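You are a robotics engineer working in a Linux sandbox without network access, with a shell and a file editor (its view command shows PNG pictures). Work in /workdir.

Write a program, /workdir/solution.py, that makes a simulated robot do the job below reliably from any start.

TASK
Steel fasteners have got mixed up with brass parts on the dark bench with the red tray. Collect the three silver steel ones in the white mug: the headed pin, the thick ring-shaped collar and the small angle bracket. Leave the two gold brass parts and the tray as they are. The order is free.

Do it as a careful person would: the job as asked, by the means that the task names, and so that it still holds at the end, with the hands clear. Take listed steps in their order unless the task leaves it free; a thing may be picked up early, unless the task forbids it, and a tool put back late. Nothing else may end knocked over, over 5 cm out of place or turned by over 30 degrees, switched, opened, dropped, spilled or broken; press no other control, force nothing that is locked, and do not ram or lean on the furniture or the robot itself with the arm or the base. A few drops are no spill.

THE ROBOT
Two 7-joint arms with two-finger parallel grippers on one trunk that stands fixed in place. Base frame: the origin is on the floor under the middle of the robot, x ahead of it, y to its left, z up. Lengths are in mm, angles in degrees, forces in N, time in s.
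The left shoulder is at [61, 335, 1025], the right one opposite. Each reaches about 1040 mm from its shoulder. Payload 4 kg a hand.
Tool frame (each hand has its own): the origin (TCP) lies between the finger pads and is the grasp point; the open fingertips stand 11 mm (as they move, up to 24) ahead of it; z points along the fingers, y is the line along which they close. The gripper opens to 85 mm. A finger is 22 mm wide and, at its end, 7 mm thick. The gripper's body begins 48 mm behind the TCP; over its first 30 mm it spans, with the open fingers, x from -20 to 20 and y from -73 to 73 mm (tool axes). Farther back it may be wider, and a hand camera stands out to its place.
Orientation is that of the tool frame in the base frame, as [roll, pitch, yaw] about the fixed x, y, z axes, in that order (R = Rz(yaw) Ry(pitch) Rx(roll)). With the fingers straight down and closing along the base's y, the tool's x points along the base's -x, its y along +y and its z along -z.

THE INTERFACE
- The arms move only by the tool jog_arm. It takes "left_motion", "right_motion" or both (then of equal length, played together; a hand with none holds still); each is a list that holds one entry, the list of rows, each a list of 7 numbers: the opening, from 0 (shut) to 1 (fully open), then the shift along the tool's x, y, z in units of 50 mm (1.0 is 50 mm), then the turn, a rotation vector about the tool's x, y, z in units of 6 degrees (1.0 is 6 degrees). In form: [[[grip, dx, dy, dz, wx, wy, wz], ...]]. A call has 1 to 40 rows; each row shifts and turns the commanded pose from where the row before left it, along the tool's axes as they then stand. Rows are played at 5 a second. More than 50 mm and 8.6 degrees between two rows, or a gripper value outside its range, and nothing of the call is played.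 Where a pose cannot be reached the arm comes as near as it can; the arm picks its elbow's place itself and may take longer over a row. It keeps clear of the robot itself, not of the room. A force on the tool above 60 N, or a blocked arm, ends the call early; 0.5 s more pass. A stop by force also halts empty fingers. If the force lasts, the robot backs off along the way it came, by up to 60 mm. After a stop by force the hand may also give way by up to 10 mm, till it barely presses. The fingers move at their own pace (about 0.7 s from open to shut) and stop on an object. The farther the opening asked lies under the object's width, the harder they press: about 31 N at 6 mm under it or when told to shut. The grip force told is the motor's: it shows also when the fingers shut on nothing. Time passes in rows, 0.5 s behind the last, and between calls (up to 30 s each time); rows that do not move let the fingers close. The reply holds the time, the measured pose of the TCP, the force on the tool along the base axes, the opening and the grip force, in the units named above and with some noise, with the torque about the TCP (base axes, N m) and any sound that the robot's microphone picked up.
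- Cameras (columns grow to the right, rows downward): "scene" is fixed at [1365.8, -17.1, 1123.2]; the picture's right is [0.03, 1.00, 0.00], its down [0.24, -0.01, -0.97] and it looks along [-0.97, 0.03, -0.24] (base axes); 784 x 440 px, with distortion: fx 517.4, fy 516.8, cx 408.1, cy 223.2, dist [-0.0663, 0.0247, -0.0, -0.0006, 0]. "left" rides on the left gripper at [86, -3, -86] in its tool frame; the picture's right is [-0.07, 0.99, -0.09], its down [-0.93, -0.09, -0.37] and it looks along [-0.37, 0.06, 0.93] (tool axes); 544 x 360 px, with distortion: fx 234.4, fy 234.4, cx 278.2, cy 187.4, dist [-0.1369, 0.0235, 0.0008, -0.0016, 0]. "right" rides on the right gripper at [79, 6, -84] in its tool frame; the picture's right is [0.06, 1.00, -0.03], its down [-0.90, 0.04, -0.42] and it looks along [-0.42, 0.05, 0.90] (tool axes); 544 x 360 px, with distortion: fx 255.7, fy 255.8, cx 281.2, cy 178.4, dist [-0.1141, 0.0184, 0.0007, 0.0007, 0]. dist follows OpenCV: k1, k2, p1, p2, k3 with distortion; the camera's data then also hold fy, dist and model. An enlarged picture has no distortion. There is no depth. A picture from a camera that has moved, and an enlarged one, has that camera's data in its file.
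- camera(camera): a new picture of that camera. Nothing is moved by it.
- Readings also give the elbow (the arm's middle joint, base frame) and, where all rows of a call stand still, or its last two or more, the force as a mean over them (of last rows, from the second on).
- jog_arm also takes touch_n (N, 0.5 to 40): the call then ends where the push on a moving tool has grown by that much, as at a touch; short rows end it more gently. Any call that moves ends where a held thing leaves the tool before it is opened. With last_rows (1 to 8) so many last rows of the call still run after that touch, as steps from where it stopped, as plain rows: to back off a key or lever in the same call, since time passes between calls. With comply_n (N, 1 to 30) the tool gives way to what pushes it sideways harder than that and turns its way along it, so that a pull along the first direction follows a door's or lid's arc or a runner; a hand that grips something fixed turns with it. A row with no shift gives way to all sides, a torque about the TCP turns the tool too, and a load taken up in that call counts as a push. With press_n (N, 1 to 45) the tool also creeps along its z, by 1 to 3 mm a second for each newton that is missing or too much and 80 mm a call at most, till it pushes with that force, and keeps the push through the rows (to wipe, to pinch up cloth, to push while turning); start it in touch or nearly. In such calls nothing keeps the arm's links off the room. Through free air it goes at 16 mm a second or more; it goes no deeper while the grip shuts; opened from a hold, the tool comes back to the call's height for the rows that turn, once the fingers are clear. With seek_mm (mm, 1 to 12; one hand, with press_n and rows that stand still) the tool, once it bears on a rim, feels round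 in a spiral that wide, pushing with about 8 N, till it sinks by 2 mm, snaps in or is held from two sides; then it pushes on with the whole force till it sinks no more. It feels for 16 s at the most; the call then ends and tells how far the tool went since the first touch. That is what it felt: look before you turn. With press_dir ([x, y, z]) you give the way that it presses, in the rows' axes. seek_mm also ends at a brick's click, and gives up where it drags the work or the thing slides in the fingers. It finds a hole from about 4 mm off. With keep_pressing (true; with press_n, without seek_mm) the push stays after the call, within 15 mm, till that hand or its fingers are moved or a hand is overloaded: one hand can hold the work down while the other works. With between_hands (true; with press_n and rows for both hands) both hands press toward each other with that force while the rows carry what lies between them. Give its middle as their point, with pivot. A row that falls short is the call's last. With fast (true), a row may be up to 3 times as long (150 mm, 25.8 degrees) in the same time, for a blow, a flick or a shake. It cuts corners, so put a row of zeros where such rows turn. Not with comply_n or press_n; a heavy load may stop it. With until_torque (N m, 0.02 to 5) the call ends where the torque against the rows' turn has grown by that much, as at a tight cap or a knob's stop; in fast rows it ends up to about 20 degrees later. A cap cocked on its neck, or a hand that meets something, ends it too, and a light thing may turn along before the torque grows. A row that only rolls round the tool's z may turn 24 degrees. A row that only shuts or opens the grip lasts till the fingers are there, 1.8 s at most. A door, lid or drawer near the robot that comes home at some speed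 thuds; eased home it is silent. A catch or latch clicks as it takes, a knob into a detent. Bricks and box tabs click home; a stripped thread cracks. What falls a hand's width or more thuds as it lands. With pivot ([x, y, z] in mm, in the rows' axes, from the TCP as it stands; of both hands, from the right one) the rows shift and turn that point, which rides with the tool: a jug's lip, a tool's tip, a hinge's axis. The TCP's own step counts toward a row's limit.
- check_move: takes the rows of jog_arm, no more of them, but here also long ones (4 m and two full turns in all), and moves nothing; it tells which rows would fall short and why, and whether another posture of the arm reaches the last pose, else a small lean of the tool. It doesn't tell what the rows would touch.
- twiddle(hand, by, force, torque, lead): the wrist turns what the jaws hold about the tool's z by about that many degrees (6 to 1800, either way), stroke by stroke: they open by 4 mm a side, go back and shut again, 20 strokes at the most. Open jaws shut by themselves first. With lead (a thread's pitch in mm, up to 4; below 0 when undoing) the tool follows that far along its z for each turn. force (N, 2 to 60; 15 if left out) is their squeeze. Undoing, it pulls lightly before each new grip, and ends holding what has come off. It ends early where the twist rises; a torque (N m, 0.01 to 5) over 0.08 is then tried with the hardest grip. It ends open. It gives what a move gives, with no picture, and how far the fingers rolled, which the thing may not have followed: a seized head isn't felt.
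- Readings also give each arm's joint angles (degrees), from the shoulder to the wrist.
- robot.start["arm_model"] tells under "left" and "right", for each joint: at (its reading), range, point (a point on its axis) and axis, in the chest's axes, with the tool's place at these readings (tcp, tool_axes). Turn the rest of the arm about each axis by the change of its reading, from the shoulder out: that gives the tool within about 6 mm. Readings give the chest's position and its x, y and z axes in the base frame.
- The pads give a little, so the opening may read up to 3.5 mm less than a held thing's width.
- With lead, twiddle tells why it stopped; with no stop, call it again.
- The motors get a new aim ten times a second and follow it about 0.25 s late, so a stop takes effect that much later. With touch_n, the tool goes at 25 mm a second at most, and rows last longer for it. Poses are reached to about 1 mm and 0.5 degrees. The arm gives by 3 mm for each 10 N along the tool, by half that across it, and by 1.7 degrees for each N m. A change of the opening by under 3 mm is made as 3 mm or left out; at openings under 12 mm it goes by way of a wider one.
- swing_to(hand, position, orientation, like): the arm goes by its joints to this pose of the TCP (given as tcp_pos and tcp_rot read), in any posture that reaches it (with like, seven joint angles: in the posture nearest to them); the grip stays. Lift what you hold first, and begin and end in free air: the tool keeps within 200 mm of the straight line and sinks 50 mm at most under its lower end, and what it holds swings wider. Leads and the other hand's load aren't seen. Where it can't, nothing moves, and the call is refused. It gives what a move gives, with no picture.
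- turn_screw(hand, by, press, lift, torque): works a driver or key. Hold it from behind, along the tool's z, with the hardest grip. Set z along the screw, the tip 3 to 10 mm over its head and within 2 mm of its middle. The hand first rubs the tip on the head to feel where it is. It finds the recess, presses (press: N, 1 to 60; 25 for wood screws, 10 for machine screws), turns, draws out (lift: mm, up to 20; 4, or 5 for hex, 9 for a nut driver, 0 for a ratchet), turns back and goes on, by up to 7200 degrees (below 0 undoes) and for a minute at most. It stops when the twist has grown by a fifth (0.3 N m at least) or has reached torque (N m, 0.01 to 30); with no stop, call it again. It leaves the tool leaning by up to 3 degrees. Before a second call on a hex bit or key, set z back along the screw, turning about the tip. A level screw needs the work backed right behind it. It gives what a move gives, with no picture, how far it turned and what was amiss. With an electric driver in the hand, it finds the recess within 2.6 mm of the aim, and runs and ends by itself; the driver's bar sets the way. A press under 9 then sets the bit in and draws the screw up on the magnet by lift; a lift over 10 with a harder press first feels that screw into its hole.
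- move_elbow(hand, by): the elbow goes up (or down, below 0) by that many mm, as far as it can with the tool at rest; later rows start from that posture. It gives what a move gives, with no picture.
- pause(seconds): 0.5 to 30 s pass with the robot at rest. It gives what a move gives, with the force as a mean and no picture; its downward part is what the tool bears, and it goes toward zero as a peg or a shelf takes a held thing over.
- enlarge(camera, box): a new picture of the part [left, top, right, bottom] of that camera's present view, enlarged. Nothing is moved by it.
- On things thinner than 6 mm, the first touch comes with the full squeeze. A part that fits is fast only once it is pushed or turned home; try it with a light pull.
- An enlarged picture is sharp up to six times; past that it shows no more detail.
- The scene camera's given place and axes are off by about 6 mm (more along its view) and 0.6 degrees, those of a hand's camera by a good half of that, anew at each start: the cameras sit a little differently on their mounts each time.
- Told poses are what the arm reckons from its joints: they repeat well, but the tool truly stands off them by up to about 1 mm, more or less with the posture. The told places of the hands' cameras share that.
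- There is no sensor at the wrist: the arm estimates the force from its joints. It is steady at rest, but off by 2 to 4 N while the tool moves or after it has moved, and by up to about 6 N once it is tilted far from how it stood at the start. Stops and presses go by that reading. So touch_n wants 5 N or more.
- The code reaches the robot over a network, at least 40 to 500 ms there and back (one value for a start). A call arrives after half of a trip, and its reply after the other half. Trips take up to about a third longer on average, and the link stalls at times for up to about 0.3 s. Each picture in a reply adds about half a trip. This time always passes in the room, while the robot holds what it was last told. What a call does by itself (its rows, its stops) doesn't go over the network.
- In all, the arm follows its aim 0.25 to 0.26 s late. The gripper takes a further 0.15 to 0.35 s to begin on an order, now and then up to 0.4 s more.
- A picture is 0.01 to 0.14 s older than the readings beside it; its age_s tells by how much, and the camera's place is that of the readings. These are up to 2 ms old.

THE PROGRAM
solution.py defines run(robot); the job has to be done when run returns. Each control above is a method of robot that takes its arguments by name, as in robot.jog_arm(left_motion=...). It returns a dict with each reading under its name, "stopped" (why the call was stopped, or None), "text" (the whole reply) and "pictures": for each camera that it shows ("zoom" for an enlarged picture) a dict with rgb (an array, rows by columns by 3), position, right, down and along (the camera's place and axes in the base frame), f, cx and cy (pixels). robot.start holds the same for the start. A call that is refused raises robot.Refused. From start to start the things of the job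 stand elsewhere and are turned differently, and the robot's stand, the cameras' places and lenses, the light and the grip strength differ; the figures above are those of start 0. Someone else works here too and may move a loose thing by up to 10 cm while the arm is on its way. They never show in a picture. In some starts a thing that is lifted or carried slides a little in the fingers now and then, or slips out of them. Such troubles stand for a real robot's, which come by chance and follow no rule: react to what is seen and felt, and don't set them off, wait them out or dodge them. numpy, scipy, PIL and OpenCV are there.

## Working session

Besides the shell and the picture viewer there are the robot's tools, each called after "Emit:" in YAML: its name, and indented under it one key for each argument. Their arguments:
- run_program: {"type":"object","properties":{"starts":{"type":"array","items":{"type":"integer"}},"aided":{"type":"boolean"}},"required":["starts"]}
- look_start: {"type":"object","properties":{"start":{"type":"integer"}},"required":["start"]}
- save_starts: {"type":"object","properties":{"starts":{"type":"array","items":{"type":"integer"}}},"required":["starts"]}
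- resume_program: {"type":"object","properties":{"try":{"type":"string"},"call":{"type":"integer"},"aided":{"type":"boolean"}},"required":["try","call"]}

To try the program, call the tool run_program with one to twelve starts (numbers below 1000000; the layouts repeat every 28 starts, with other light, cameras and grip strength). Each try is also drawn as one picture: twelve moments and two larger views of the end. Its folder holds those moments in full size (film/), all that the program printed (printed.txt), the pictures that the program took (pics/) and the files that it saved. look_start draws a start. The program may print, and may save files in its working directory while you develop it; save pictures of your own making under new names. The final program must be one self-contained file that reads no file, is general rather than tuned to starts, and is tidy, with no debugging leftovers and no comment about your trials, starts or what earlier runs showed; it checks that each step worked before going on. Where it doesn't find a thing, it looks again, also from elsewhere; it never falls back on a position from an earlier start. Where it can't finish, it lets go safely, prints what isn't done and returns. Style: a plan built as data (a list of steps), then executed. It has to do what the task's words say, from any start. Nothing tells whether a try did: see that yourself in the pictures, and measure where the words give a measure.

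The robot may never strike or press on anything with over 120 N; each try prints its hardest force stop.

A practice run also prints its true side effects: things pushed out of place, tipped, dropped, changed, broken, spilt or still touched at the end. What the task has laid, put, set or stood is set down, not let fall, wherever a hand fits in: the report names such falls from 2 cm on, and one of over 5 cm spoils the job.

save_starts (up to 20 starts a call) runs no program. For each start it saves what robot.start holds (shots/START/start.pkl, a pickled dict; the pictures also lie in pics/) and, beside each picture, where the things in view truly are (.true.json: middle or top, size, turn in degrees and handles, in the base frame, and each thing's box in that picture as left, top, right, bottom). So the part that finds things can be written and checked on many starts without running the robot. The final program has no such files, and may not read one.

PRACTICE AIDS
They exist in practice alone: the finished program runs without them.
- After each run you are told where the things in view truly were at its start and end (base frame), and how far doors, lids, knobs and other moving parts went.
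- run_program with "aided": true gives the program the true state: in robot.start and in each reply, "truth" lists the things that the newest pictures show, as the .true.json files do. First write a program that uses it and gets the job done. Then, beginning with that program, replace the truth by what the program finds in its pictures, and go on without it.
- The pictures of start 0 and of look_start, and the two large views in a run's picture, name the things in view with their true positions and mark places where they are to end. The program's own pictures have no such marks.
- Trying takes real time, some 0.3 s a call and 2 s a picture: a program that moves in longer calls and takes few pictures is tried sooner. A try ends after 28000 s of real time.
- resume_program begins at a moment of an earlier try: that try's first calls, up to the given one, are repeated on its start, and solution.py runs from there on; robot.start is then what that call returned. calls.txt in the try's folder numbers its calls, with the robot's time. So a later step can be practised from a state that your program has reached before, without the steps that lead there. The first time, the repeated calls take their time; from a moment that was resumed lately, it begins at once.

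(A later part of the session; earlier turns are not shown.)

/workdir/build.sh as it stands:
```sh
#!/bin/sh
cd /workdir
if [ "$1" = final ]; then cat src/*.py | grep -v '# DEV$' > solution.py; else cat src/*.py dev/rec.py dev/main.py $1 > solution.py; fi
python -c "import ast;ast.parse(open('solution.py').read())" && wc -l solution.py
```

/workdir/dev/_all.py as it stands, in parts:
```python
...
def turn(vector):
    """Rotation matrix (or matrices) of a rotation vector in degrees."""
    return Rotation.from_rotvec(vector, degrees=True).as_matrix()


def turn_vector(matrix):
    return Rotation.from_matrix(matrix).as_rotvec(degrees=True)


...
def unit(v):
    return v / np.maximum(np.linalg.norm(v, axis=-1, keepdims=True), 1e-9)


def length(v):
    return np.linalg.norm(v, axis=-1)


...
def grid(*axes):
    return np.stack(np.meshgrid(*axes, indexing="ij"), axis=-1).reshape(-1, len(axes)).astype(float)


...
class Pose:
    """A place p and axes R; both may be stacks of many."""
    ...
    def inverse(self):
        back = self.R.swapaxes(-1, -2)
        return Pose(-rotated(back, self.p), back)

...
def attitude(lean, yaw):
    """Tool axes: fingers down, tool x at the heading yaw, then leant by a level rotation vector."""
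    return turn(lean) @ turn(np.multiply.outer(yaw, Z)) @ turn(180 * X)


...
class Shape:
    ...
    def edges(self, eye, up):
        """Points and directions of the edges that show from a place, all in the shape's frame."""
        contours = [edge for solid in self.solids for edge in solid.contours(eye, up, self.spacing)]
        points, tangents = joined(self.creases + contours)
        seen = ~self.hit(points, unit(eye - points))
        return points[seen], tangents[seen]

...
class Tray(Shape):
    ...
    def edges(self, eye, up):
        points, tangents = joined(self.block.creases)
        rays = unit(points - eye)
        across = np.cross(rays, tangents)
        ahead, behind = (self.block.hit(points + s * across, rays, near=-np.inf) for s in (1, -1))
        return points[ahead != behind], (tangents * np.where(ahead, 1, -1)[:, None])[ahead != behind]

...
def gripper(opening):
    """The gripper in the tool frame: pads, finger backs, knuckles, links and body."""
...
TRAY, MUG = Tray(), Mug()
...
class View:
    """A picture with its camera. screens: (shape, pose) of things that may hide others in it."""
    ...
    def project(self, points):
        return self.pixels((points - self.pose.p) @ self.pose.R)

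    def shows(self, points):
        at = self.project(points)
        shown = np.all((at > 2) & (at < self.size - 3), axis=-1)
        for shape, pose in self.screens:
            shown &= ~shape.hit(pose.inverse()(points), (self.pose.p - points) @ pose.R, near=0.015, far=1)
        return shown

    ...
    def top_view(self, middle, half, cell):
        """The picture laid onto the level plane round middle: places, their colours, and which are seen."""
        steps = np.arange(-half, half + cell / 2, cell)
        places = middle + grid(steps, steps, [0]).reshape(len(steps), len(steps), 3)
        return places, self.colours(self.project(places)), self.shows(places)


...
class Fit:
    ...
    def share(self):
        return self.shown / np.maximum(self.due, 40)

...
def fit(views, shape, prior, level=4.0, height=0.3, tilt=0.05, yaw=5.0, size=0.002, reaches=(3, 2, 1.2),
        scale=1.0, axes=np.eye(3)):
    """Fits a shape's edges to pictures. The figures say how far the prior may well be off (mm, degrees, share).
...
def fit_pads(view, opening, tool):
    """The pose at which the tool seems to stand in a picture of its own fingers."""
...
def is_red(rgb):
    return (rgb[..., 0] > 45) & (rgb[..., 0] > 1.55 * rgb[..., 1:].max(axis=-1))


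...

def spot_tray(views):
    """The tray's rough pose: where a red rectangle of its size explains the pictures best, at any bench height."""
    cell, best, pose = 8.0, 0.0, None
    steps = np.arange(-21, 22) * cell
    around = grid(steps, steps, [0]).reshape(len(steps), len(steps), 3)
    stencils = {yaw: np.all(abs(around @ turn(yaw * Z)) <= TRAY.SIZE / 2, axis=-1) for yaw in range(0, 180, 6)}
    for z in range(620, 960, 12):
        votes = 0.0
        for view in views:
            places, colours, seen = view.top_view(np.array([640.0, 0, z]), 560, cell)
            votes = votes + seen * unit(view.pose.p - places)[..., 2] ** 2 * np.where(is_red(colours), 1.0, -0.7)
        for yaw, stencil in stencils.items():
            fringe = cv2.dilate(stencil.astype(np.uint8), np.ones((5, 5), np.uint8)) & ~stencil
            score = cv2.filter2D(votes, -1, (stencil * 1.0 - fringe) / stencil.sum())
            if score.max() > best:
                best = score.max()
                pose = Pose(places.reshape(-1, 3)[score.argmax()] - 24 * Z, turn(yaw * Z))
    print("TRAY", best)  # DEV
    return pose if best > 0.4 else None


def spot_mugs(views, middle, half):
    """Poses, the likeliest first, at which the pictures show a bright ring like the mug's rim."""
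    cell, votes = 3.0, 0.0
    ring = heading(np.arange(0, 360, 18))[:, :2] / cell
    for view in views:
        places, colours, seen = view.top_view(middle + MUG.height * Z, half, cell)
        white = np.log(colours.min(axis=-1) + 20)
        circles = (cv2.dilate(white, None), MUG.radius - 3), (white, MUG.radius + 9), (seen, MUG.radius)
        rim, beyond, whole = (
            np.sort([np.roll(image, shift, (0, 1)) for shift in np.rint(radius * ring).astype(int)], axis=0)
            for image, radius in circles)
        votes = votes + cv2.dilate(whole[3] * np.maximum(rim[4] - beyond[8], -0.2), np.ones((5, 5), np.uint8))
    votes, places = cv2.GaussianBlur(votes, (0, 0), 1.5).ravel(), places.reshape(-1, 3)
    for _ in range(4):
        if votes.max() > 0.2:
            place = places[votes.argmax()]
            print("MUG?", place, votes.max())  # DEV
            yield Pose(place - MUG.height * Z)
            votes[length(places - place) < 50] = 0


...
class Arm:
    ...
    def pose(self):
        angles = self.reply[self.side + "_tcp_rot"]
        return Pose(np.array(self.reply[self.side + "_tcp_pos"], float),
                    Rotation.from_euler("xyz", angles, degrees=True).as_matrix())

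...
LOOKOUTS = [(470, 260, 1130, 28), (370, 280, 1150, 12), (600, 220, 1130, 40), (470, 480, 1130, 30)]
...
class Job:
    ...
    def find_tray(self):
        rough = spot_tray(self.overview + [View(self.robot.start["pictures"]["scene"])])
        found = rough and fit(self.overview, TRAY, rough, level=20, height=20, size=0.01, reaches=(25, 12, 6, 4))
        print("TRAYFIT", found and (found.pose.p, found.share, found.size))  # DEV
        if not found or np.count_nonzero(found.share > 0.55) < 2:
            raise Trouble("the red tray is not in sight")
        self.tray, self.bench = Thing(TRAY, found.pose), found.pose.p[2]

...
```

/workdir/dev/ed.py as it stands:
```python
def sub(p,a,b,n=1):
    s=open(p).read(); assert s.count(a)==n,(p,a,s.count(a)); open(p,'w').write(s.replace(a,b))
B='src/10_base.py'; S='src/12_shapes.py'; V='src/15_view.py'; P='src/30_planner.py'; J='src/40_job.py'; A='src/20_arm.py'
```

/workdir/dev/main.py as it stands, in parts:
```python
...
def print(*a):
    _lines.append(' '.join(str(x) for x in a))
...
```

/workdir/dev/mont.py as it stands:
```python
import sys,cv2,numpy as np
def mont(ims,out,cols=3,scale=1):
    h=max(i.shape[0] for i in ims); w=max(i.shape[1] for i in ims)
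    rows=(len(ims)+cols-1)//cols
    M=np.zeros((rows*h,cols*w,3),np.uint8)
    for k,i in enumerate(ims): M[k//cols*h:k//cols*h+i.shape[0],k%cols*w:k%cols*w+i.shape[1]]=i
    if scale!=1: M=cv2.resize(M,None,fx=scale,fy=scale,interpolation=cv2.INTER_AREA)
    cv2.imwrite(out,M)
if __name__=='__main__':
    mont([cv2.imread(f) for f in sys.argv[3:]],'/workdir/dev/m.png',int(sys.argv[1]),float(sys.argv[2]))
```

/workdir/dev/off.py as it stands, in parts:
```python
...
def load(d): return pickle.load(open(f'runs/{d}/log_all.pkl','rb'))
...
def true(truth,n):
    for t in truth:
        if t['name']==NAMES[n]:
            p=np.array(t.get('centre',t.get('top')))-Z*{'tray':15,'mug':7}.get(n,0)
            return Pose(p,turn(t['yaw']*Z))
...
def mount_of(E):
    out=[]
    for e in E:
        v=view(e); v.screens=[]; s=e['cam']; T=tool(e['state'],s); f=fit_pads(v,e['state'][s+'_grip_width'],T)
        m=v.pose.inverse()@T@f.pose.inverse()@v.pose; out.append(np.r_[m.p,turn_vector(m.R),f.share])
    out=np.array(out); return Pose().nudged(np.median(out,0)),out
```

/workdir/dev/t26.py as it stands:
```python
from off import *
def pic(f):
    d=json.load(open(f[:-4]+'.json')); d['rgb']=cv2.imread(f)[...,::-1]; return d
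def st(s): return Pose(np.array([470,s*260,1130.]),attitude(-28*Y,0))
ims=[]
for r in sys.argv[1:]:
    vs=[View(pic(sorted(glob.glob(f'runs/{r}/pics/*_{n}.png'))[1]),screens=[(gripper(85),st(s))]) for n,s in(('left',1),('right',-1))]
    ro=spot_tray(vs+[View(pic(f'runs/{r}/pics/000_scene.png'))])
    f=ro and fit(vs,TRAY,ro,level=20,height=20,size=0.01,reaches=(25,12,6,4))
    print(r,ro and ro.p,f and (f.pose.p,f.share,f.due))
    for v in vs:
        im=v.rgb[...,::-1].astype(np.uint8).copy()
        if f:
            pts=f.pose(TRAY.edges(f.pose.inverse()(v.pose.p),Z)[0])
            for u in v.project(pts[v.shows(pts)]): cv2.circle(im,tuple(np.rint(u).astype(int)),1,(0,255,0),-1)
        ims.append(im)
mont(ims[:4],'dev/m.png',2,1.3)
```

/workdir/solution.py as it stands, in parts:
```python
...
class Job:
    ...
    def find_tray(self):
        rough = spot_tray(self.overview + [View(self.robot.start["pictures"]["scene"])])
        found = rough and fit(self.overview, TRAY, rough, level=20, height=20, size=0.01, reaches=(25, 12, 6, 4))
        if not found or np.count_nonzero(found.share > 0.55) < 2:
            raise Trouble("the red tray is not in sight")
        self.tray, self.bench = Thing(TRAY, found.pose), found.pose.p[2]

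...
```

View /workdir/dev/m.png

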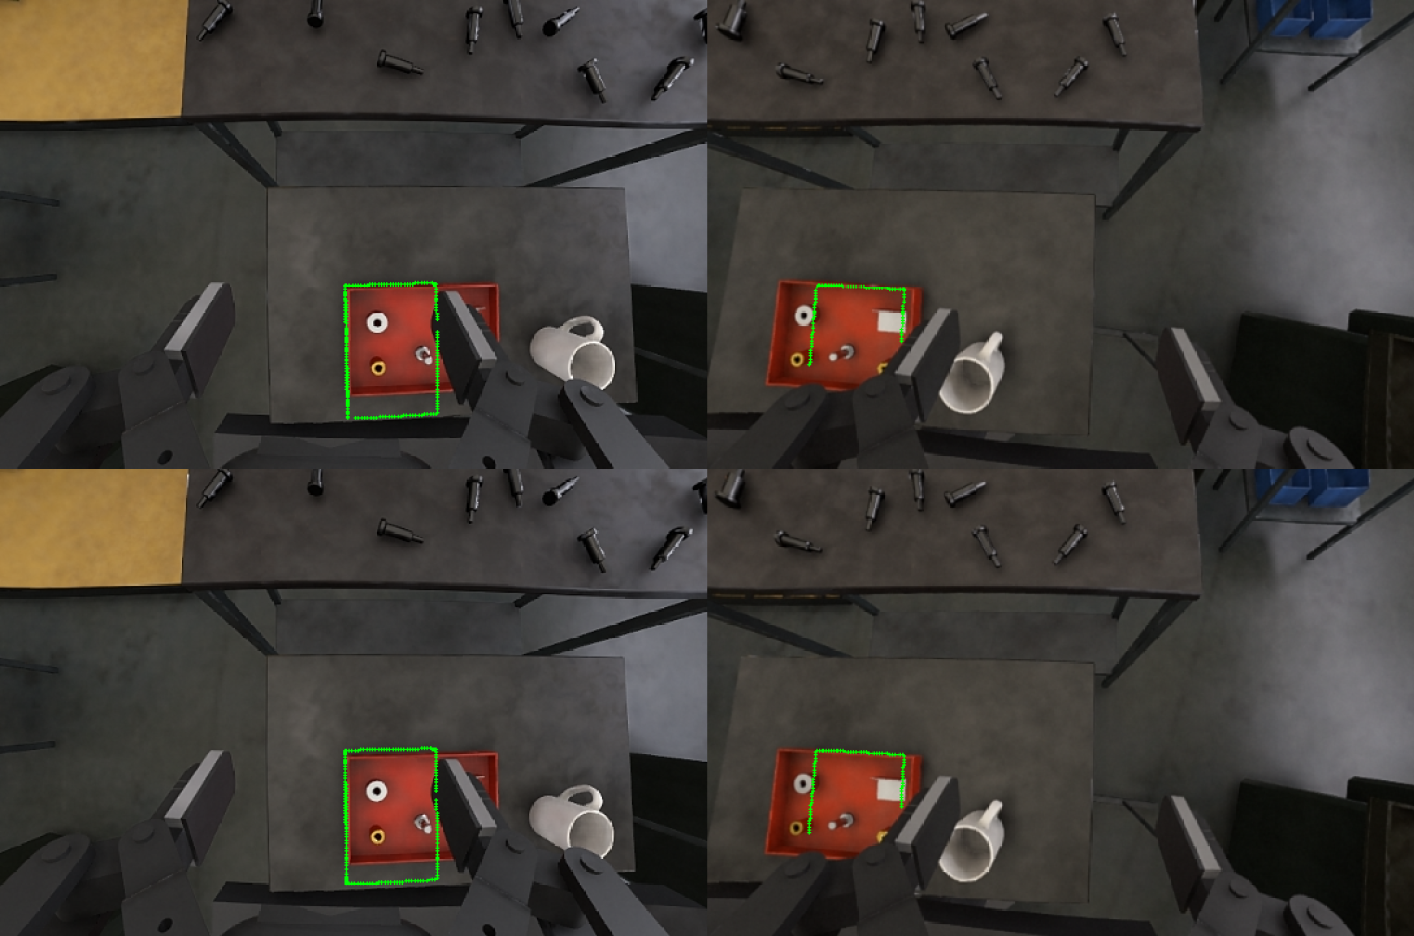

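```bash
cd /workdir && PYTHONPATH=dev python - <<'E'
from ed import *
s=open(V).read()
a=s.index('def spot_tray('); b=s.index('def spot_mugs')
s=s[:a]+'''def spot_trays(views):
    """For each bench height, the pose at which a red rectangle of the tray's size explains the pictures best."""
    cell, stencils = 8.0, {}
    steps = np.arange(-21, 22) * cell
    around = grid(steps, steps, [0]).reshape(len(steps), len(steps), 3)
    for yaw in range(0, 180, 6):
        inside = np.all(abs(around @ turn(yaw * Z)) <= TRAY.SIZE / 2, axis=-1).astype(float)
        stencils[yaw] = (2 * inside - cv2.dilate(inside, None, iterations=2)) / inside.sum()
    for z in range(620, 960, 16):
        votes = 0.0
        for view in views:
            places, colours, seen = view.top_view(np.array([640.0, 0, z]), 560, cell)
            votes = votes + seen * unit(view.pose.p - places)[..., 2] ** 2 * np.where(is_red(colours), 1.0, -0.7)
        scores = {yaw: cv2.filter2D(votes, -1, stencil) for yaw, stencil in stencils.items()}
        yaw = max(scores, key=lambda yaw: scores[yaw].max())
        if scores[yaw].max() > 0.4:
            yield Pose(places.reshape(-1, 3)[scores[yaw].argmax()] - 24 * Z, turn(yaw * Z))


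'''+s[b:]
open(V,'w').write(s)
sub(J,'''        rough = spot_tray(self.overview + [View(self.robot.start["pictures"]["scene"])])
        found = rough and fit(self.overview, TRAY, rough, level=20, height=20, size=0.01, reaches=(25, 12, 6, 4))
''','''        fits = [fit(self.overview, TRAY, rough, level=20, height=20, size=0.01, reaches=(25, 12, 6, 4))
                for rough in spot_trays(self.overview + [View(self.robot.start["pictures"]["scene"])])]
        found = max(fits, key=lambda one: one.score, default=None)
''')
sub('dev/t26.py','''    ro=spot_tray(vs+[View(pic(f'runs/{r}/pics/000_scene.png'))])
    f=ro and fit(vs,TRAY,ro,level=20,height=20,size=0.01,reaches=(25,12,6,4))
    print(r,ro and ro.p,f and (f.pose.p,f.share,f.due))
''','''    t=time.time(); fs=[fit(vs,TRAY,ro,level=20,height=20,size=0.01,reaches=(25,12,6,4)) for ro in spot_trays(vs+[View(pic(f'runs/{r}/pics/000_scene.png'))])]
    f=max(fs,key=lambda f:f.score); w=max([g for g in fs if length(g.pose.p-f.pose.p)>30],key=lambda g:g.share.min(),default=None)
    print(r,len(fs),f.pose.p.round(),f.share,round(f.score),'wrong',w and (w.pose.p.round(),w.share,round(w.score)),'%.1fs'%(time.time()-t))
''')
E
python dev/t26.py $(cd runs; ls -d 024_* 023_start1{13,15,18,19,22,23} 022_* 018_* 015_*); grep -h TRAYFIT runs/01[3-9]*/full.txt runs/02*/full.txt | sed 's/.*array(\[\(.*\)\]), .*/\1/' | tr '\n' ';'
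```

```text
015_start30 18 [423.  48. 756.] [0.91 0.93] 474 wrong (array([426.,  45., 717.]), array([0.56, 0.48]), 187) 3.5s
015_start31 18 [ 830. -109.  757.] [0.94 0.93] 571 wrong (array([ 944., -146.,  598.]), array([0.61, 0.68]), 323) 3.4s
015_start39 15 [256. 132. 668.] [0.93 0.66] 208 wrong (array([278., 130., 752.]), array([0.89, 0.88]), 196) 3.2s
015_start41 18 [761. -90. 766.] [0.93 0.82] 353 wrong (array([ 853., -116.,  622.]), array([0.56, 0.62]), 171) 3.3s
018_start36 15 [220.  88. 579.] [0.76 0.53] 195 wrong (array([263., 105., 739.]), array([0.52, 0.88]), 105) 3.2s
018_start37 18 [499.  31. 765.] [0.82 0.85] 411 wrong (array([496.,  40., 618.]), array([0.53, 0.33]), 95) 3.4s
018_start38 17 [379.  87. 757.] [0.92 0.93] 466 wrong (array([339., 113., 608.]), array([0.55, 0.66]), 201) 3.3s
018_start40 18 [409. 154. 755.] [0.95 0.76] 507 wrong (array([367., 193., 747.]), array([0.6, 0.3]), 141) 3.5s
018_start42 18 [ 763. -117.  760.] [0.93 0.85] 444 wrong (array([ 852., -156.,  600.]), array([0.62, 0.7 ]), 297) 3.4s
018_start43 17 [495.  90. 735.] [0.91 0.62] 364 wrong (array([500., 122., 557.]), array([0.68, 0.22]), 138) 3.4s
022_start56 18 [733. -76. 756.] [0.47 0.79] 285 wrong (array([ 810., -100.,  601.]), array([0.44, 0.46]), 126) 3.5s
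022_start57 18 [441. 163. 747.] [0.88 0.58] 300 wrong (array([421., 216., 585.]), array([0.46, 0.43]), 125) 3.6s
022_start58 17 [429.  51. 754.] [0.92 0.94] 471 wrong (array([433.,  49., 719.]), array([0.58, 0.55]), 210) 3.3s
022_start59 17 [ 823. -112.  757.] [0.42 0.88] 332 wrong (array([ 899., -143.,  617.]), array([0.35, 0.27]), -2) 3.4s
023_start113 17 [441. 165. 742.] [0.95 0.92] 494 wrong (array([417., 225., 564.]), array([0.67, 0.65]), 311) 3.3s
023_start115 17 [ 831. -108.  746.] [0.92 0.87] 424 wrong (array([ 878., -153.,  650.]), array([0.46, 0.41]), 96) 3.3s
023_start118 18 [432. 128. 751.] [0.91 0.55] 459 wrong (array([427., 128., 867.]), array([0.54, 0.46]), 163) 3.4s
023_start119 17 [450.  11. 744.] [0.9  0.69] 362 wrong (array([449.,  25., 788.]), array([0.55, 0.29]), 83) 3.5s
023_start122 17 [376.  88. 761.] [0.93 0.89] 414 wrong (array([383.,  99., 858.]), array([0.65, 0.6 ]), 146) 3.3s
023_start123 15 [265. 137. 734.] [0.71 0.94] 223 wrong (array([246., 140., 647.]), array([0.82, 0.67]), 216) 3.4s
024_start112 17 [728. -77. 740.] [0.86 0.9 ] 482 wrong (array([ 809., -105.,  568.]), array([0.55, 0.65]), 256) 3.3s
024_start114 17 [424.  42. 750.] [0.91 0.75] 386 wrong (array([391.,  61., 571.]), array([0.51, 0.56]), 179) 3.4s
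024_start116 18 [408. 149. 761.] [0.9  0.86] 569 wrong (array([375., 202., 595.]), array([0.7, 0.6]), 328) 3.4s
024_start117 16 [353. 107. 736.] [0.9  0.91] 393 wrong (array([304., 141., 573.]), array([0.55, 0.53]), 193) 3.2s
024_start120 15 [296.  62. 744.] [0.92 0.28] 136 wrong (array([260., 100., 710.]), array([0.55, 0.55]), 81) 3.2s
024_start121 17 [499.  24. 745.] [0.87 0.6 ] 346 wrong (array([501.,  38., 586.]), array([0.64, 0.29]), 130) 3.4s
024_start124 18 [409. 158. 753.] [0.92 0.75] 447 wrong (array([414., 169., 725.]), array([0.66, 0.49]), 245) 3.4s
024_start125 18 [768. -97. 752.] [0.91 0.91] 517 wrong (array([ 862., -130.,  586.]), array([0.6 , 0.64]), 271) 3.4s
024_start126 19 [ 772. -123.  763.] [0.88 0.93] 490 wrong (array([ 870., -166.,  597.]), array([0.62, 0.71]), 308) 3.5s
024_start127 18 [495.  86. 742.] [0.92 0.86] 463 wrong (array([492., 117., 576.]), array([0.64, 0.57]), 250) 3.5s
0.88, 0.94;0.92, 0.88;0.73, 0.9 ;0.  , 0.  , 0.73, 0.9 ;0.85, 0.76, 0.  , 0.  ;0.91, 0.94;0.89, 0.86;0.92, 0.87;0.89, 0.9 ;0.84, 0.86;0.93, 0.66;0.  , 0.  , 0.93, 0.66;0.93, 0.93, 0.  , 0.  ;0.93, 0.92;0.92, 0.91;0.95, 0.93;0.93, 0.87;0.92, 0.39;0.  , 0.  , 0.92, 0.39;0.91, 0.79, 0.  , 0.87;0.9, 0.6;0.91, 0.91;0.9 , 0.89;0.92, 0.93;0.95, 0.81;0.94, 0.93;0.89, 0.88;0.88, 0.83;0.92, 0.88;0.94, 0.93;0.94, 0.94;0.86, 0.88;
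```

```bash
cd /workdir && cat > dev/t27.py <<'E'
from off import *
for r in sys.argv[1:]:
    L=load(r); st=L[0]['start']
    M={s:mount_of([[e for e in L[1:] if 'calibrate' in e['tag'] and e['cam']==s][-1]])[0] for s in('left','right')}
    E=[e for e in L[1:] if 'look_around' in e['tag']]
    tz=[true(e['truth'],'tray') for e in L[1:30] if true(e['truth'],'tray')][0]
    for k in range(0,len(E),2):
        if k==2: continue
        vs=[view(e,M[e['cam']]) for e in E[k:k+2]+(E[:2] if k else [])]
        fs=[fit(vs,TRAY,ro,level=20,height=20,size=0.01,reaches=(25,12,6,4)) for ro in spot_trays(vs+[View(st['pictures']['scene'])])]
        f=max(fs,key=lambda f:f.score); w=max([g for g in fs if length(g.pose.p-tz.p)>30],key=lambda g:g.score)
        print(r,k,tz.p[0],(f.pose.p-tz.p).round(),f.share,f.shown.round(),round(f.score),'wrong',w.share,w.shown.round(),round(w.score))
E
Q=1 python dev/t27.py $(cd runs; ls 01[3568]*/log_all.pkl 022*/log_all.pkl | cut -d/ -f1)
```

```text
013_start0 0 732.0 [ 1.  1. -1.] [0.88 0.94] [689. 793.] 498 wrong [0.58 0.67] [471. 571.] 272
013_start1 0 441.0 [-1.  1.  1.] [0.94 0.9 ] [711. 788.] 506 wrong [0.66 0.64] [568. 527.] 293
013_start11 0 276.0 [-1.  0. -2.] [0.91 0.91] [432. 297.] 244 wrong [0.87 0.56] [515. 159.] 206
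013_start11 4 276.0 [-1. -1. -0.] [0.92 0.89 0.9  0.9 ] [767. 719. 428. 295.] 368 wrong [0.54 0.44 0.41 0.01] [605. 365. 344.   3.] 98
013_start13 0 763.0 [3. 0. 1.] [0.94 0.95] [730. 831.] 533 wrong [0.64 0.67] [510. 580.] 295
013_start15 0 497.0 [0. 1. 2.] [0.92 0.91] [735. 698.] 482 wrong [0.52 0.39] [414. 297.] 122
013_start9 0 501.0 [-2. -1.  1.] [0.92 0.87] [736. 649.] 460 wrong [0.52 0.36] [409. 268.] 108
015_start30 0 426.0 [-2. -2.  3.] [0.91 0.93] [637. 656.] 435 wrong [0.58 0.46] [434. 455.] 182
015_start31 0 832.0 [-0.  0.  1.] [0.93 0.91] [758. 897.] 557 wrong [0.6  0.71] [487. 743.] 338
015_start39 0 276.0 [ -27.    4. -100.] [0.9  0.59] [475. 163.] 199 wrong [0.9  0.59] [475. 163.] 199
015_start39 4 276.0 [-0.  2.  4.] [0.94 0.94 0.93 0.95] [894. 612. 380. 188.] 353 wrong [0.72 0.65 0.4  0.  ] [806. 509. 299.   0.] 185
015_start41 0 763.0 [-1.  0.  4.] [0.93 0.92] [627. 497.] 381 wrong [0.57 0.63] [355. 350.] 176
016_start28 0 732.0 [ 1. -0. -0.] [0.93 0.92] [771. 787.] 527 wrong [0.62 0.65] [528. 556.] 287
016_start29 0 441.0 [-0.  1.  3.] [0.95 0.93] [724. 474.] 408 wrong [0.67 0.65] [585. 500.] 296
016_start33 0 351.0 [-3. -1. -2.] [0.94 0.9 ] [715. 384.] 371 wrong [0.91 0.75] [482. 334.] 262
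016_start33 4 351.0 [-2. -1. -1.] [0.93 0.88 0.94 0.89] [1054.  713.  725.  381.] 483 wrong [0.55 0.43 0.89 0.75] [531. 354. 490. 332.] 218
016_start35 0 455.0 [ 0.  1. -1.] [0.92 0.91] [687. 701.] 467 wrong [0.57 0.58] [436. 448.] 212
018_start37 0 501.0 [-1. -0.  2.] [0.89 0.89] [680. 723.] 465 wrong [0.52 0.38] [391. 309.] 116
018_start38 0 378.0 [ 1. -1.  0.] [0.92 0.93] [693. 668.] 459 wrong [0.54 0.66] [382. 415.] 199
018_start40 0 409.0 [ 0. -3. -1.] [0.95 0.81] [966. 506.] 489 wrong [0.73 0.29] [758. 163.] 219
018_start42 0 770.0 [-3.  0.  1.] [0.94 0.93] [769. 647.] 481 wrong [0.62 0.69] [527. 556.] 293
022_start56 0 732.0 [3. 1. 1.] [0.92 0.88] [753. 777.] 510 wrong [0.62 0.62] [514. 545.] 274
022_start57 0 441.0 [1. 1. 4.] [0.94 0.93] [691. 562.] 424 wrong [0.66 0.64] [576. 556.] 305
022_start58 0 426.0 [ 3. -1.  1.] [0.94 0.94] [647. 788.] 488 wrong [0.59 0.52] [423. 473.] 204
022_start59 0 832.0 [-0. -2.  2.] [0.87 0.88] [380. 924.] 429 wrong [0.67 0.25] [322. 222.] 69
```

```bash
cd /workdir && PYTHONPATH=dev python - <<'E'
from ed import *
sub(J,"np.count_nonzero(found.share > 0.55) < 2","np.count_nonzero((found.share > 0.7) & (found.shown > 350)) < 2")
E
./build.sh final; awk 'length>120{print FNR": "$0}' solution.py; grep -n "spot_tray" solution.py
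```

```text
1550 solution.py
523:def spot_trays(views):
1154:                for rough in spot_trays(self.overview + [View(self.robot.start["pictures"]["scene"])])]
```

Emit:
run_program:
  starts: [140,145,148,154]
  aided: false

```text
start 140: the program ran to its end; ended at 278 s after 155 calls; force stops 0; side effects: none; picture: runs/025_start140/film.png
truly, at the start (base frame, mm): steel collar middle [703.0, -159.0, 760.0], turned 90.0 degrees; lathe mug top [759.0, 147.0, 754.0], turned 63.0 degrees; headed pin middle [762.0, -79.0, 771.0], turned 90.0 degrees; angle bracket middle [702.0, 1.0, 763.0], turned 90.0 degrees; piercing punch middle [367.0, -200.0, 866.0], turned 128.0 degrees; piercing punch middle [331.0, -266.0, 866.0], turned -128.0 degrees; piercing punch middle [304.0, 188.0, 866.0], turned 97.0 degrees; piercing punch middle [355.0, 27.0, 866.0], turned -133.0 degrees; piercing punch middle [278.0, -117.0, 866.0], turned 82.0 degrees; piercing punch middle [340.0, 279.0, 866.0], turned 70.0 degrees; piercing punch middle [309.0, -49.0, 866.0], turned 40.0 degrees; piercing punch middle [366.0, -434.0, 866.0], turned 135.0 degrees; piercing punch middle [322.0, 385.0, 866.0], turned 88.0 degrees
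truly, at the end (base frame, mm): steel collar middle [747.0, 153.0, 771.0], turned 117.0 degrees; headed pin middle [773.0, 141.0, 798.0], turned 91.0 degrees; angle bracket middle [758.0, 147.0, 780.0], turned -30.0 degrees; piercing punch middle [366.0, -434.0, 866.0], turned 135.0 degrees; piercing punch middle [322.0, 385.0, 866.0], turned 88.0 degrees; piercing punch middle [340.0, 279.0, 866.0], turned 70.0 degrees; piercing punch middle [331.0, -266.0, 866.0], turned -128.0 degrees; piercing punch middle [367.0, -200.0, 866.0], turned 128.0 degrees; piercing punch middle [304.0, 188.0, 866.0], turned 97.0 degrees
The pin, the collar and the bracket are in the mug.

start 145: the program ran to its end; ended at 317 s after 162 calls; force stops 0; side effects: none; picture: runs/025_start145/film.png
truly, at the start (base frame, mm): steel collar middle [377.0, 185.0, 754.0], turned -87.0 degrees; lathe mug top [330.0, -142.0, 748.0], turned -26.0 degrees; headed pin middle [321.0, 102.0, 765.0], turned -87.0 degrees; angle bracket middle [386.0, 26.0, 757.0], turned -87.0 degrees; mug middle [346.0, -150.0, 788.0], turned -26.0 degrees; hexagon spacer middle [311.0, 16.0, 760.0], turned -87.0 degrees; red press tray middle [351.0, 104.0, 756.0], turned -87.0 degrees; piercing punch middle [769.0, -130.0, 860.0], turned -79.0 degrees; brass bush middle [302.0, 181.0, 757.0], turned -87.0 degrees; piercing punch middle [780.0, -248.0, 860.0], turned -145.0 degrees; piercing punch middle [766.0, 177.0, 860.0], turned -33.0 degrees
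truly, at the end (base frame, mm): steel collar middle [321.0, -127.0, 767.0], turned -138.0 degrees; lathe mug top [329.0, -142.0, 748.0], turned -26.0 degrees; angle bracket middle [329.0, -142.0, 760.0], turned -161.0 degrees
The pin, the collar and the bracket are in the mug.

start 148: the program ran to its end; ended at 363 s after 190 calls; force stops 0; side effects: none; picture: runs/025_start148/film.png
truly, at the start (base frame, mm): steel collar middle [332.0, 144.0, 759.0], turned -90.0 degrees; lathe mug top [318.0, -206.0, 753.0], turned -28.0 degrees; headed pin middle [272.0, 64.0, 770.0], turned -90.0 degrees; angle bracket middle [332.0, -16.0, 762.0], turned -90.0 degrees; mug middle [334.0, -215.0, 793.0], turned -28.0 degrees; brass bush middle [257.0, 144.0, 762.0], turned -90.0 degrees; red press tray middle [302.0, 64.0, 761.0], turned -90.0 degrees; piercing punch middle [759.0, 157.0, 865.0], turned -62.0 degrees; hexagon spacer middle [258.0, -21.0, 765.0], turned -90.0 degrees; piercing punch middle [759.0, 55.0, 865.0], turned -104.0 degrees
truly, at the end (base frame, mm): steel collar middle [325.0, -203.0, 764.0], turned -116.0 degrees; lathe mug top [318.0, -206.0, 753.0], turned -28.0 degrees; headed pin middle [298.0, -213.0, 790.0], turned -121.0 degrees; angle bracket middle [318.0, -206.0, 765.0], turned -180.0 degrees
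find the tray and the mug: the red tray is not in sight
put the bracket in the mug: the bracket is no longer where it was
The pin, the collar and the bracket are in the mug.

start 154: the program ran to its end; ended at 353 s after 187 calls; force stops 0; side effects: none; picture: runs/025_start154/film.png
truly, at the start (base frame, mm): steel collar middle [742.0, -200.0, 772.0], turned 92.0 degrees; lathe mug top [793.0, 233.0, 766.0], turned -179.0 degrees; headed pin middle [799.0, -118.0, 783.0], turned 92.0 degrees; angle bracket middle [737.0, -40.0, 775.0], turned 92.0 degrees; piercing punch middle [412.0, 169.0, 878.0], turned -71.0 degrees; piercing punch middle [387.0, 65.0, 878.0], turned 73.0 degrees; piercing punch middle [406.0, 286.0, 878.0], turned 38.0 degrees; piercing punch middle [305.0, 37.0, 878.0], turned 15.0 degrees; piercing punch middle [336.0, -53.0, 878.0], turned 79.0 degrees; piercing punch middle [326.0, -265.0, 878.0], turned 134.0 degrees; piercing punch middle [295.0, 392.0, 878.0], turned 113.0 degrees; piercing punch middle [388.0, -170.0, 878.0], turned -116.0 degrees
truly, at the end (base frame, mm): steel collar middle [785.0, 235.0, 775.0], turned 123.0 degrees; lathe mug top [793.0, 236.0, 766.0], turned -179.0 degrees; headed pin middle [799.0, 234.0, 804.0], turned 120.0 degrees; angle bracket middle [807.0, 236.0, 792.0], turned -145.0 degrees; piercing punch middle [285.0, 486.0, 878.0], turned 14.0 degrees; piercing punch middle [295.0, 392.0, 878.0], turned 113.0 degrees; piercing punch middle [326.0, -265.0, 878.0], turned 134.0 degrees; piercing punch middle [406.0, 286.0, 878.0], turned 38.0 degrees; piercing punch middle [388.0, -170.0, 878.0], turned -116.0 degrees; piercing punch middle [412.0, 169.0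, 878.0], turned -71.0 degrees
find the tray and the mug: the red tray is not in sight
find the tray and the mug: the red tray is not in sight
find the tray and the mug: the red tray is not in sight
put the bracket in the mug: the fingers shut to 0.0 mm, which is not the bracket
The pin, the collar and the bracket are in the mug.
```

```bash
cd /workdir && cat > dev/sheet.py <<'E'
import sys,glob,cv2
sys.path.insert(0,'/workdir/dev')
from mont import mont
ims=[]
for a in sys.argv[2:]:
    r,lo,hi=a.split(':')
    for f in sorted(glob.glob(f'/workdir/runs/{r}/pics/*.png'))[int(lo):int(hi) if hi else None]:
        w=1632//int(sys.argv[1]); im=cv2.resize(cv2.imread(f),(w,w*2//3),interpolation=cv2.INTER_AREA); cv2.putText(im,r.split('start')[1]+' '+f.split('/')[-1][:-4],(3,14),0,.5,(0,255,255),1); ims.append(im)
mont(ims,'/workdir/dev/m.png',int(sys.argv[1]),1)
E
python dev/sheet.py 6 025_start154:3:13 025_start154:21:35 025_start145:-12:
```

```text
(no output)
```

View /workdir/dev/m.png

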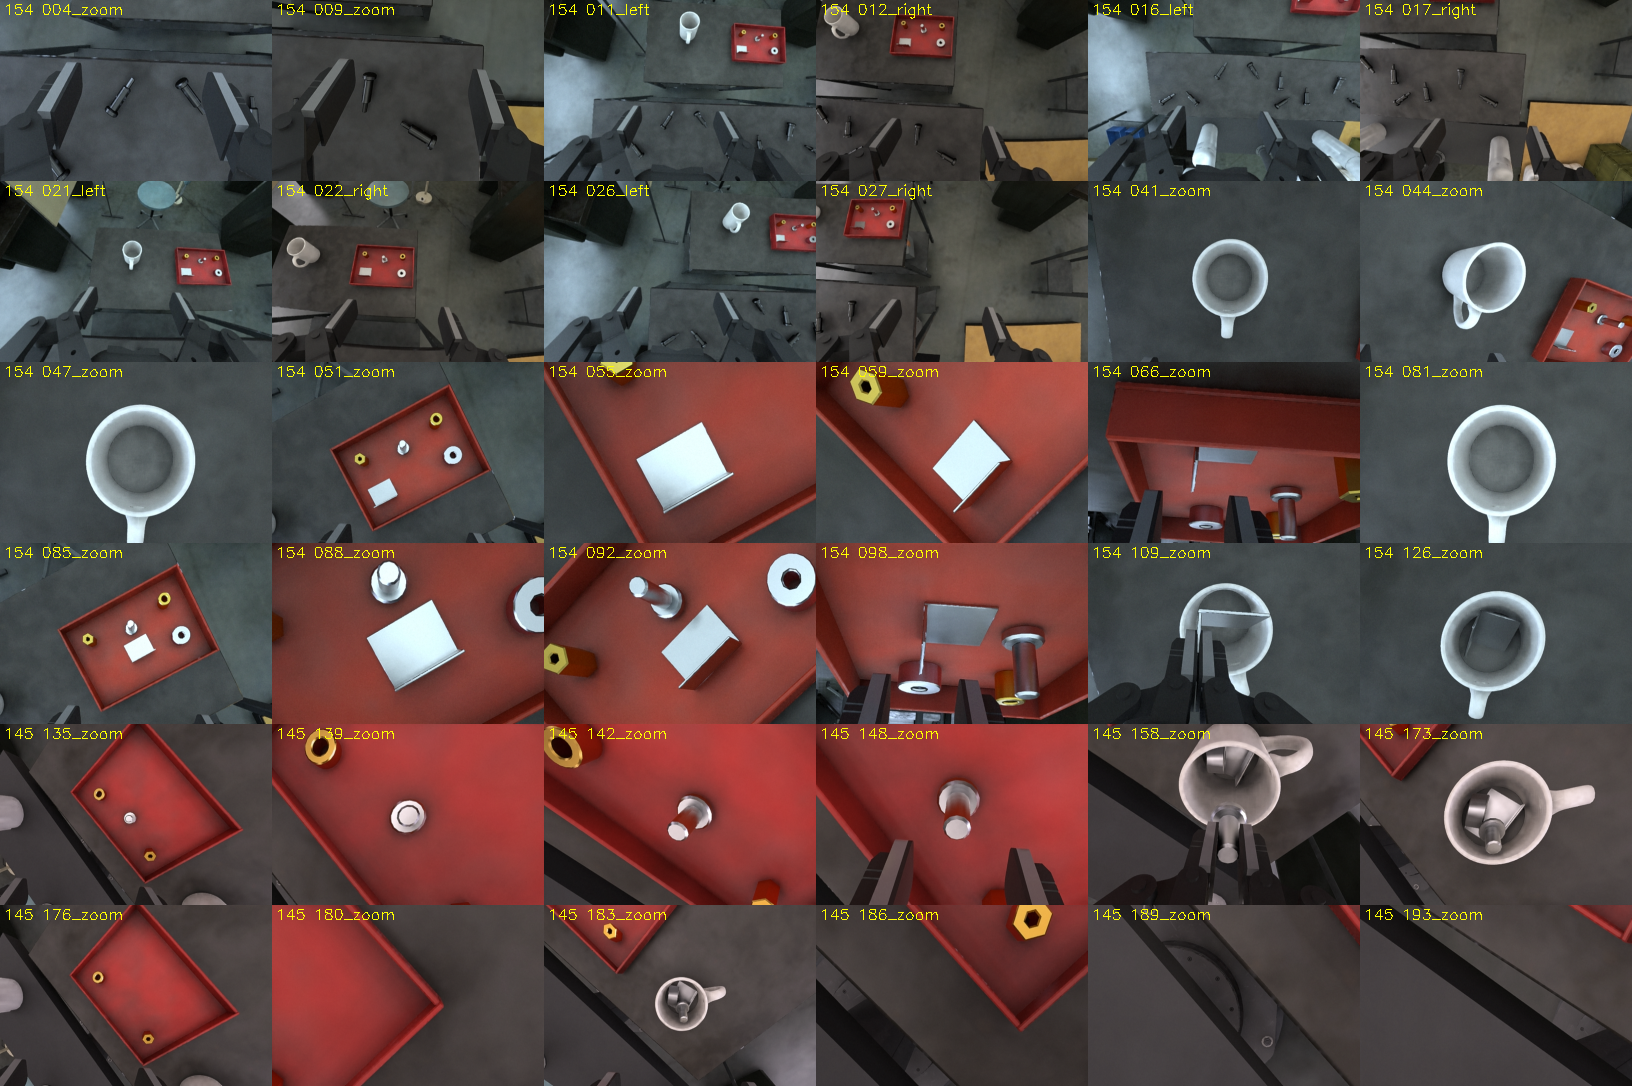

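```bash
cd /workdir && cat > dev/t28.py <<'E'
from off import *
r=sys.argv[1]
def pic(f):
    d=json.load(open(f[:-4]+'.json')); d['rgb']=cv2.imread(f)[...,::-1]; return d
def st(s,k): a,b,c,l=LOOKOUTS[k]; return Pose(np.array([a,s*b,c*1.]),attitude(-l*Y,0))
Zs=sorted(glob.glob(f'runs/{r}/pics/*_zoom.png')); M={}
ims=[]
for z,s in zip(Zs,(1,-1)):
    v=View(pic(z)); T=st(s,0); f=fit_pads(v,70,T); M[s]=v.pose.inverse()@T@f.pose.inverse()@v.pose; print(f.share,M[s].p,turn_vector(M[s].R))
for k in range(len(glob.glob(f'runs/{r}/pics/*_left.png'))-1):
    vs=[View(pic(sorted(glob.glob(f'runs/{r}/pics/*_{n}.png'))[1+k]),M[s],screens=[(gripper(85),st(s,k))]) for n,s in(('left',1),('right',-1))]
    fs=[fit(vs,TRAY,ro,level=20,height=20,size=0.01,reaches=(25,12,6,4)) for ro in spot_trays(vs+[View(pic(f'runs/{r}/pics/000_scene.png'))])]
    f=max(fs,key=lambda f:f.score); print(k,f.pose.p,f.share,f.shown,[fit([v],TRAY,f.pose,level=20,height=20,size=0.01,reaches=(25,12,6,4)).share for v in vs])
    for v in vs:
        im=cv2.resize(v.rgb[...,::-1].astype(np.uint8),None,fx=3,fy=3,interpolation=cv2.INTER_CUBIC)
        pts=f.pose(TRAY.edges(f.pose.inverse()(v.pose.p),Z)[0])
        for u in v.project(pts[v.shows(pts)]): cv2.circle(im,tuple(np.rint(u*3+1).astype(int)),1,(0,255,0),-1)
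        ims.append(cv2.getRectSubPix(im,(500,400),tuple(map(float,3*v.project(f.pose.p)))))
    if k==3: break
mont(ims,'dev/m.png',4,.8)
E
python dev/t28.py 025_start154
```

```text
[0.95] [-3.46 -3.41 -3.45] [0.07 0.13 0.17]
[0.94] [ 1.53 -3.02 -0.46] [-0.11  0.04  0.05]
0 [ 772.54 -121.06  753.24] [0.89 0.52] [754.17 532.16] [array([0.92]), array([0.89])]
1 [ 755.53 -100.2   786.  ] [0.53 0.37] [156.83  94.93] [array([0.91]), array([0.8])]
2 [ 771.57 -119.44  755.95] [0.86 0.83] [736.51 723.26] [array([0.91]), array([0.9])]
3 [ 751.97 -146.09  794.95] [0.33 0.9 ] [147.63 723.21] [array([0.6]), array([0.91])]
```

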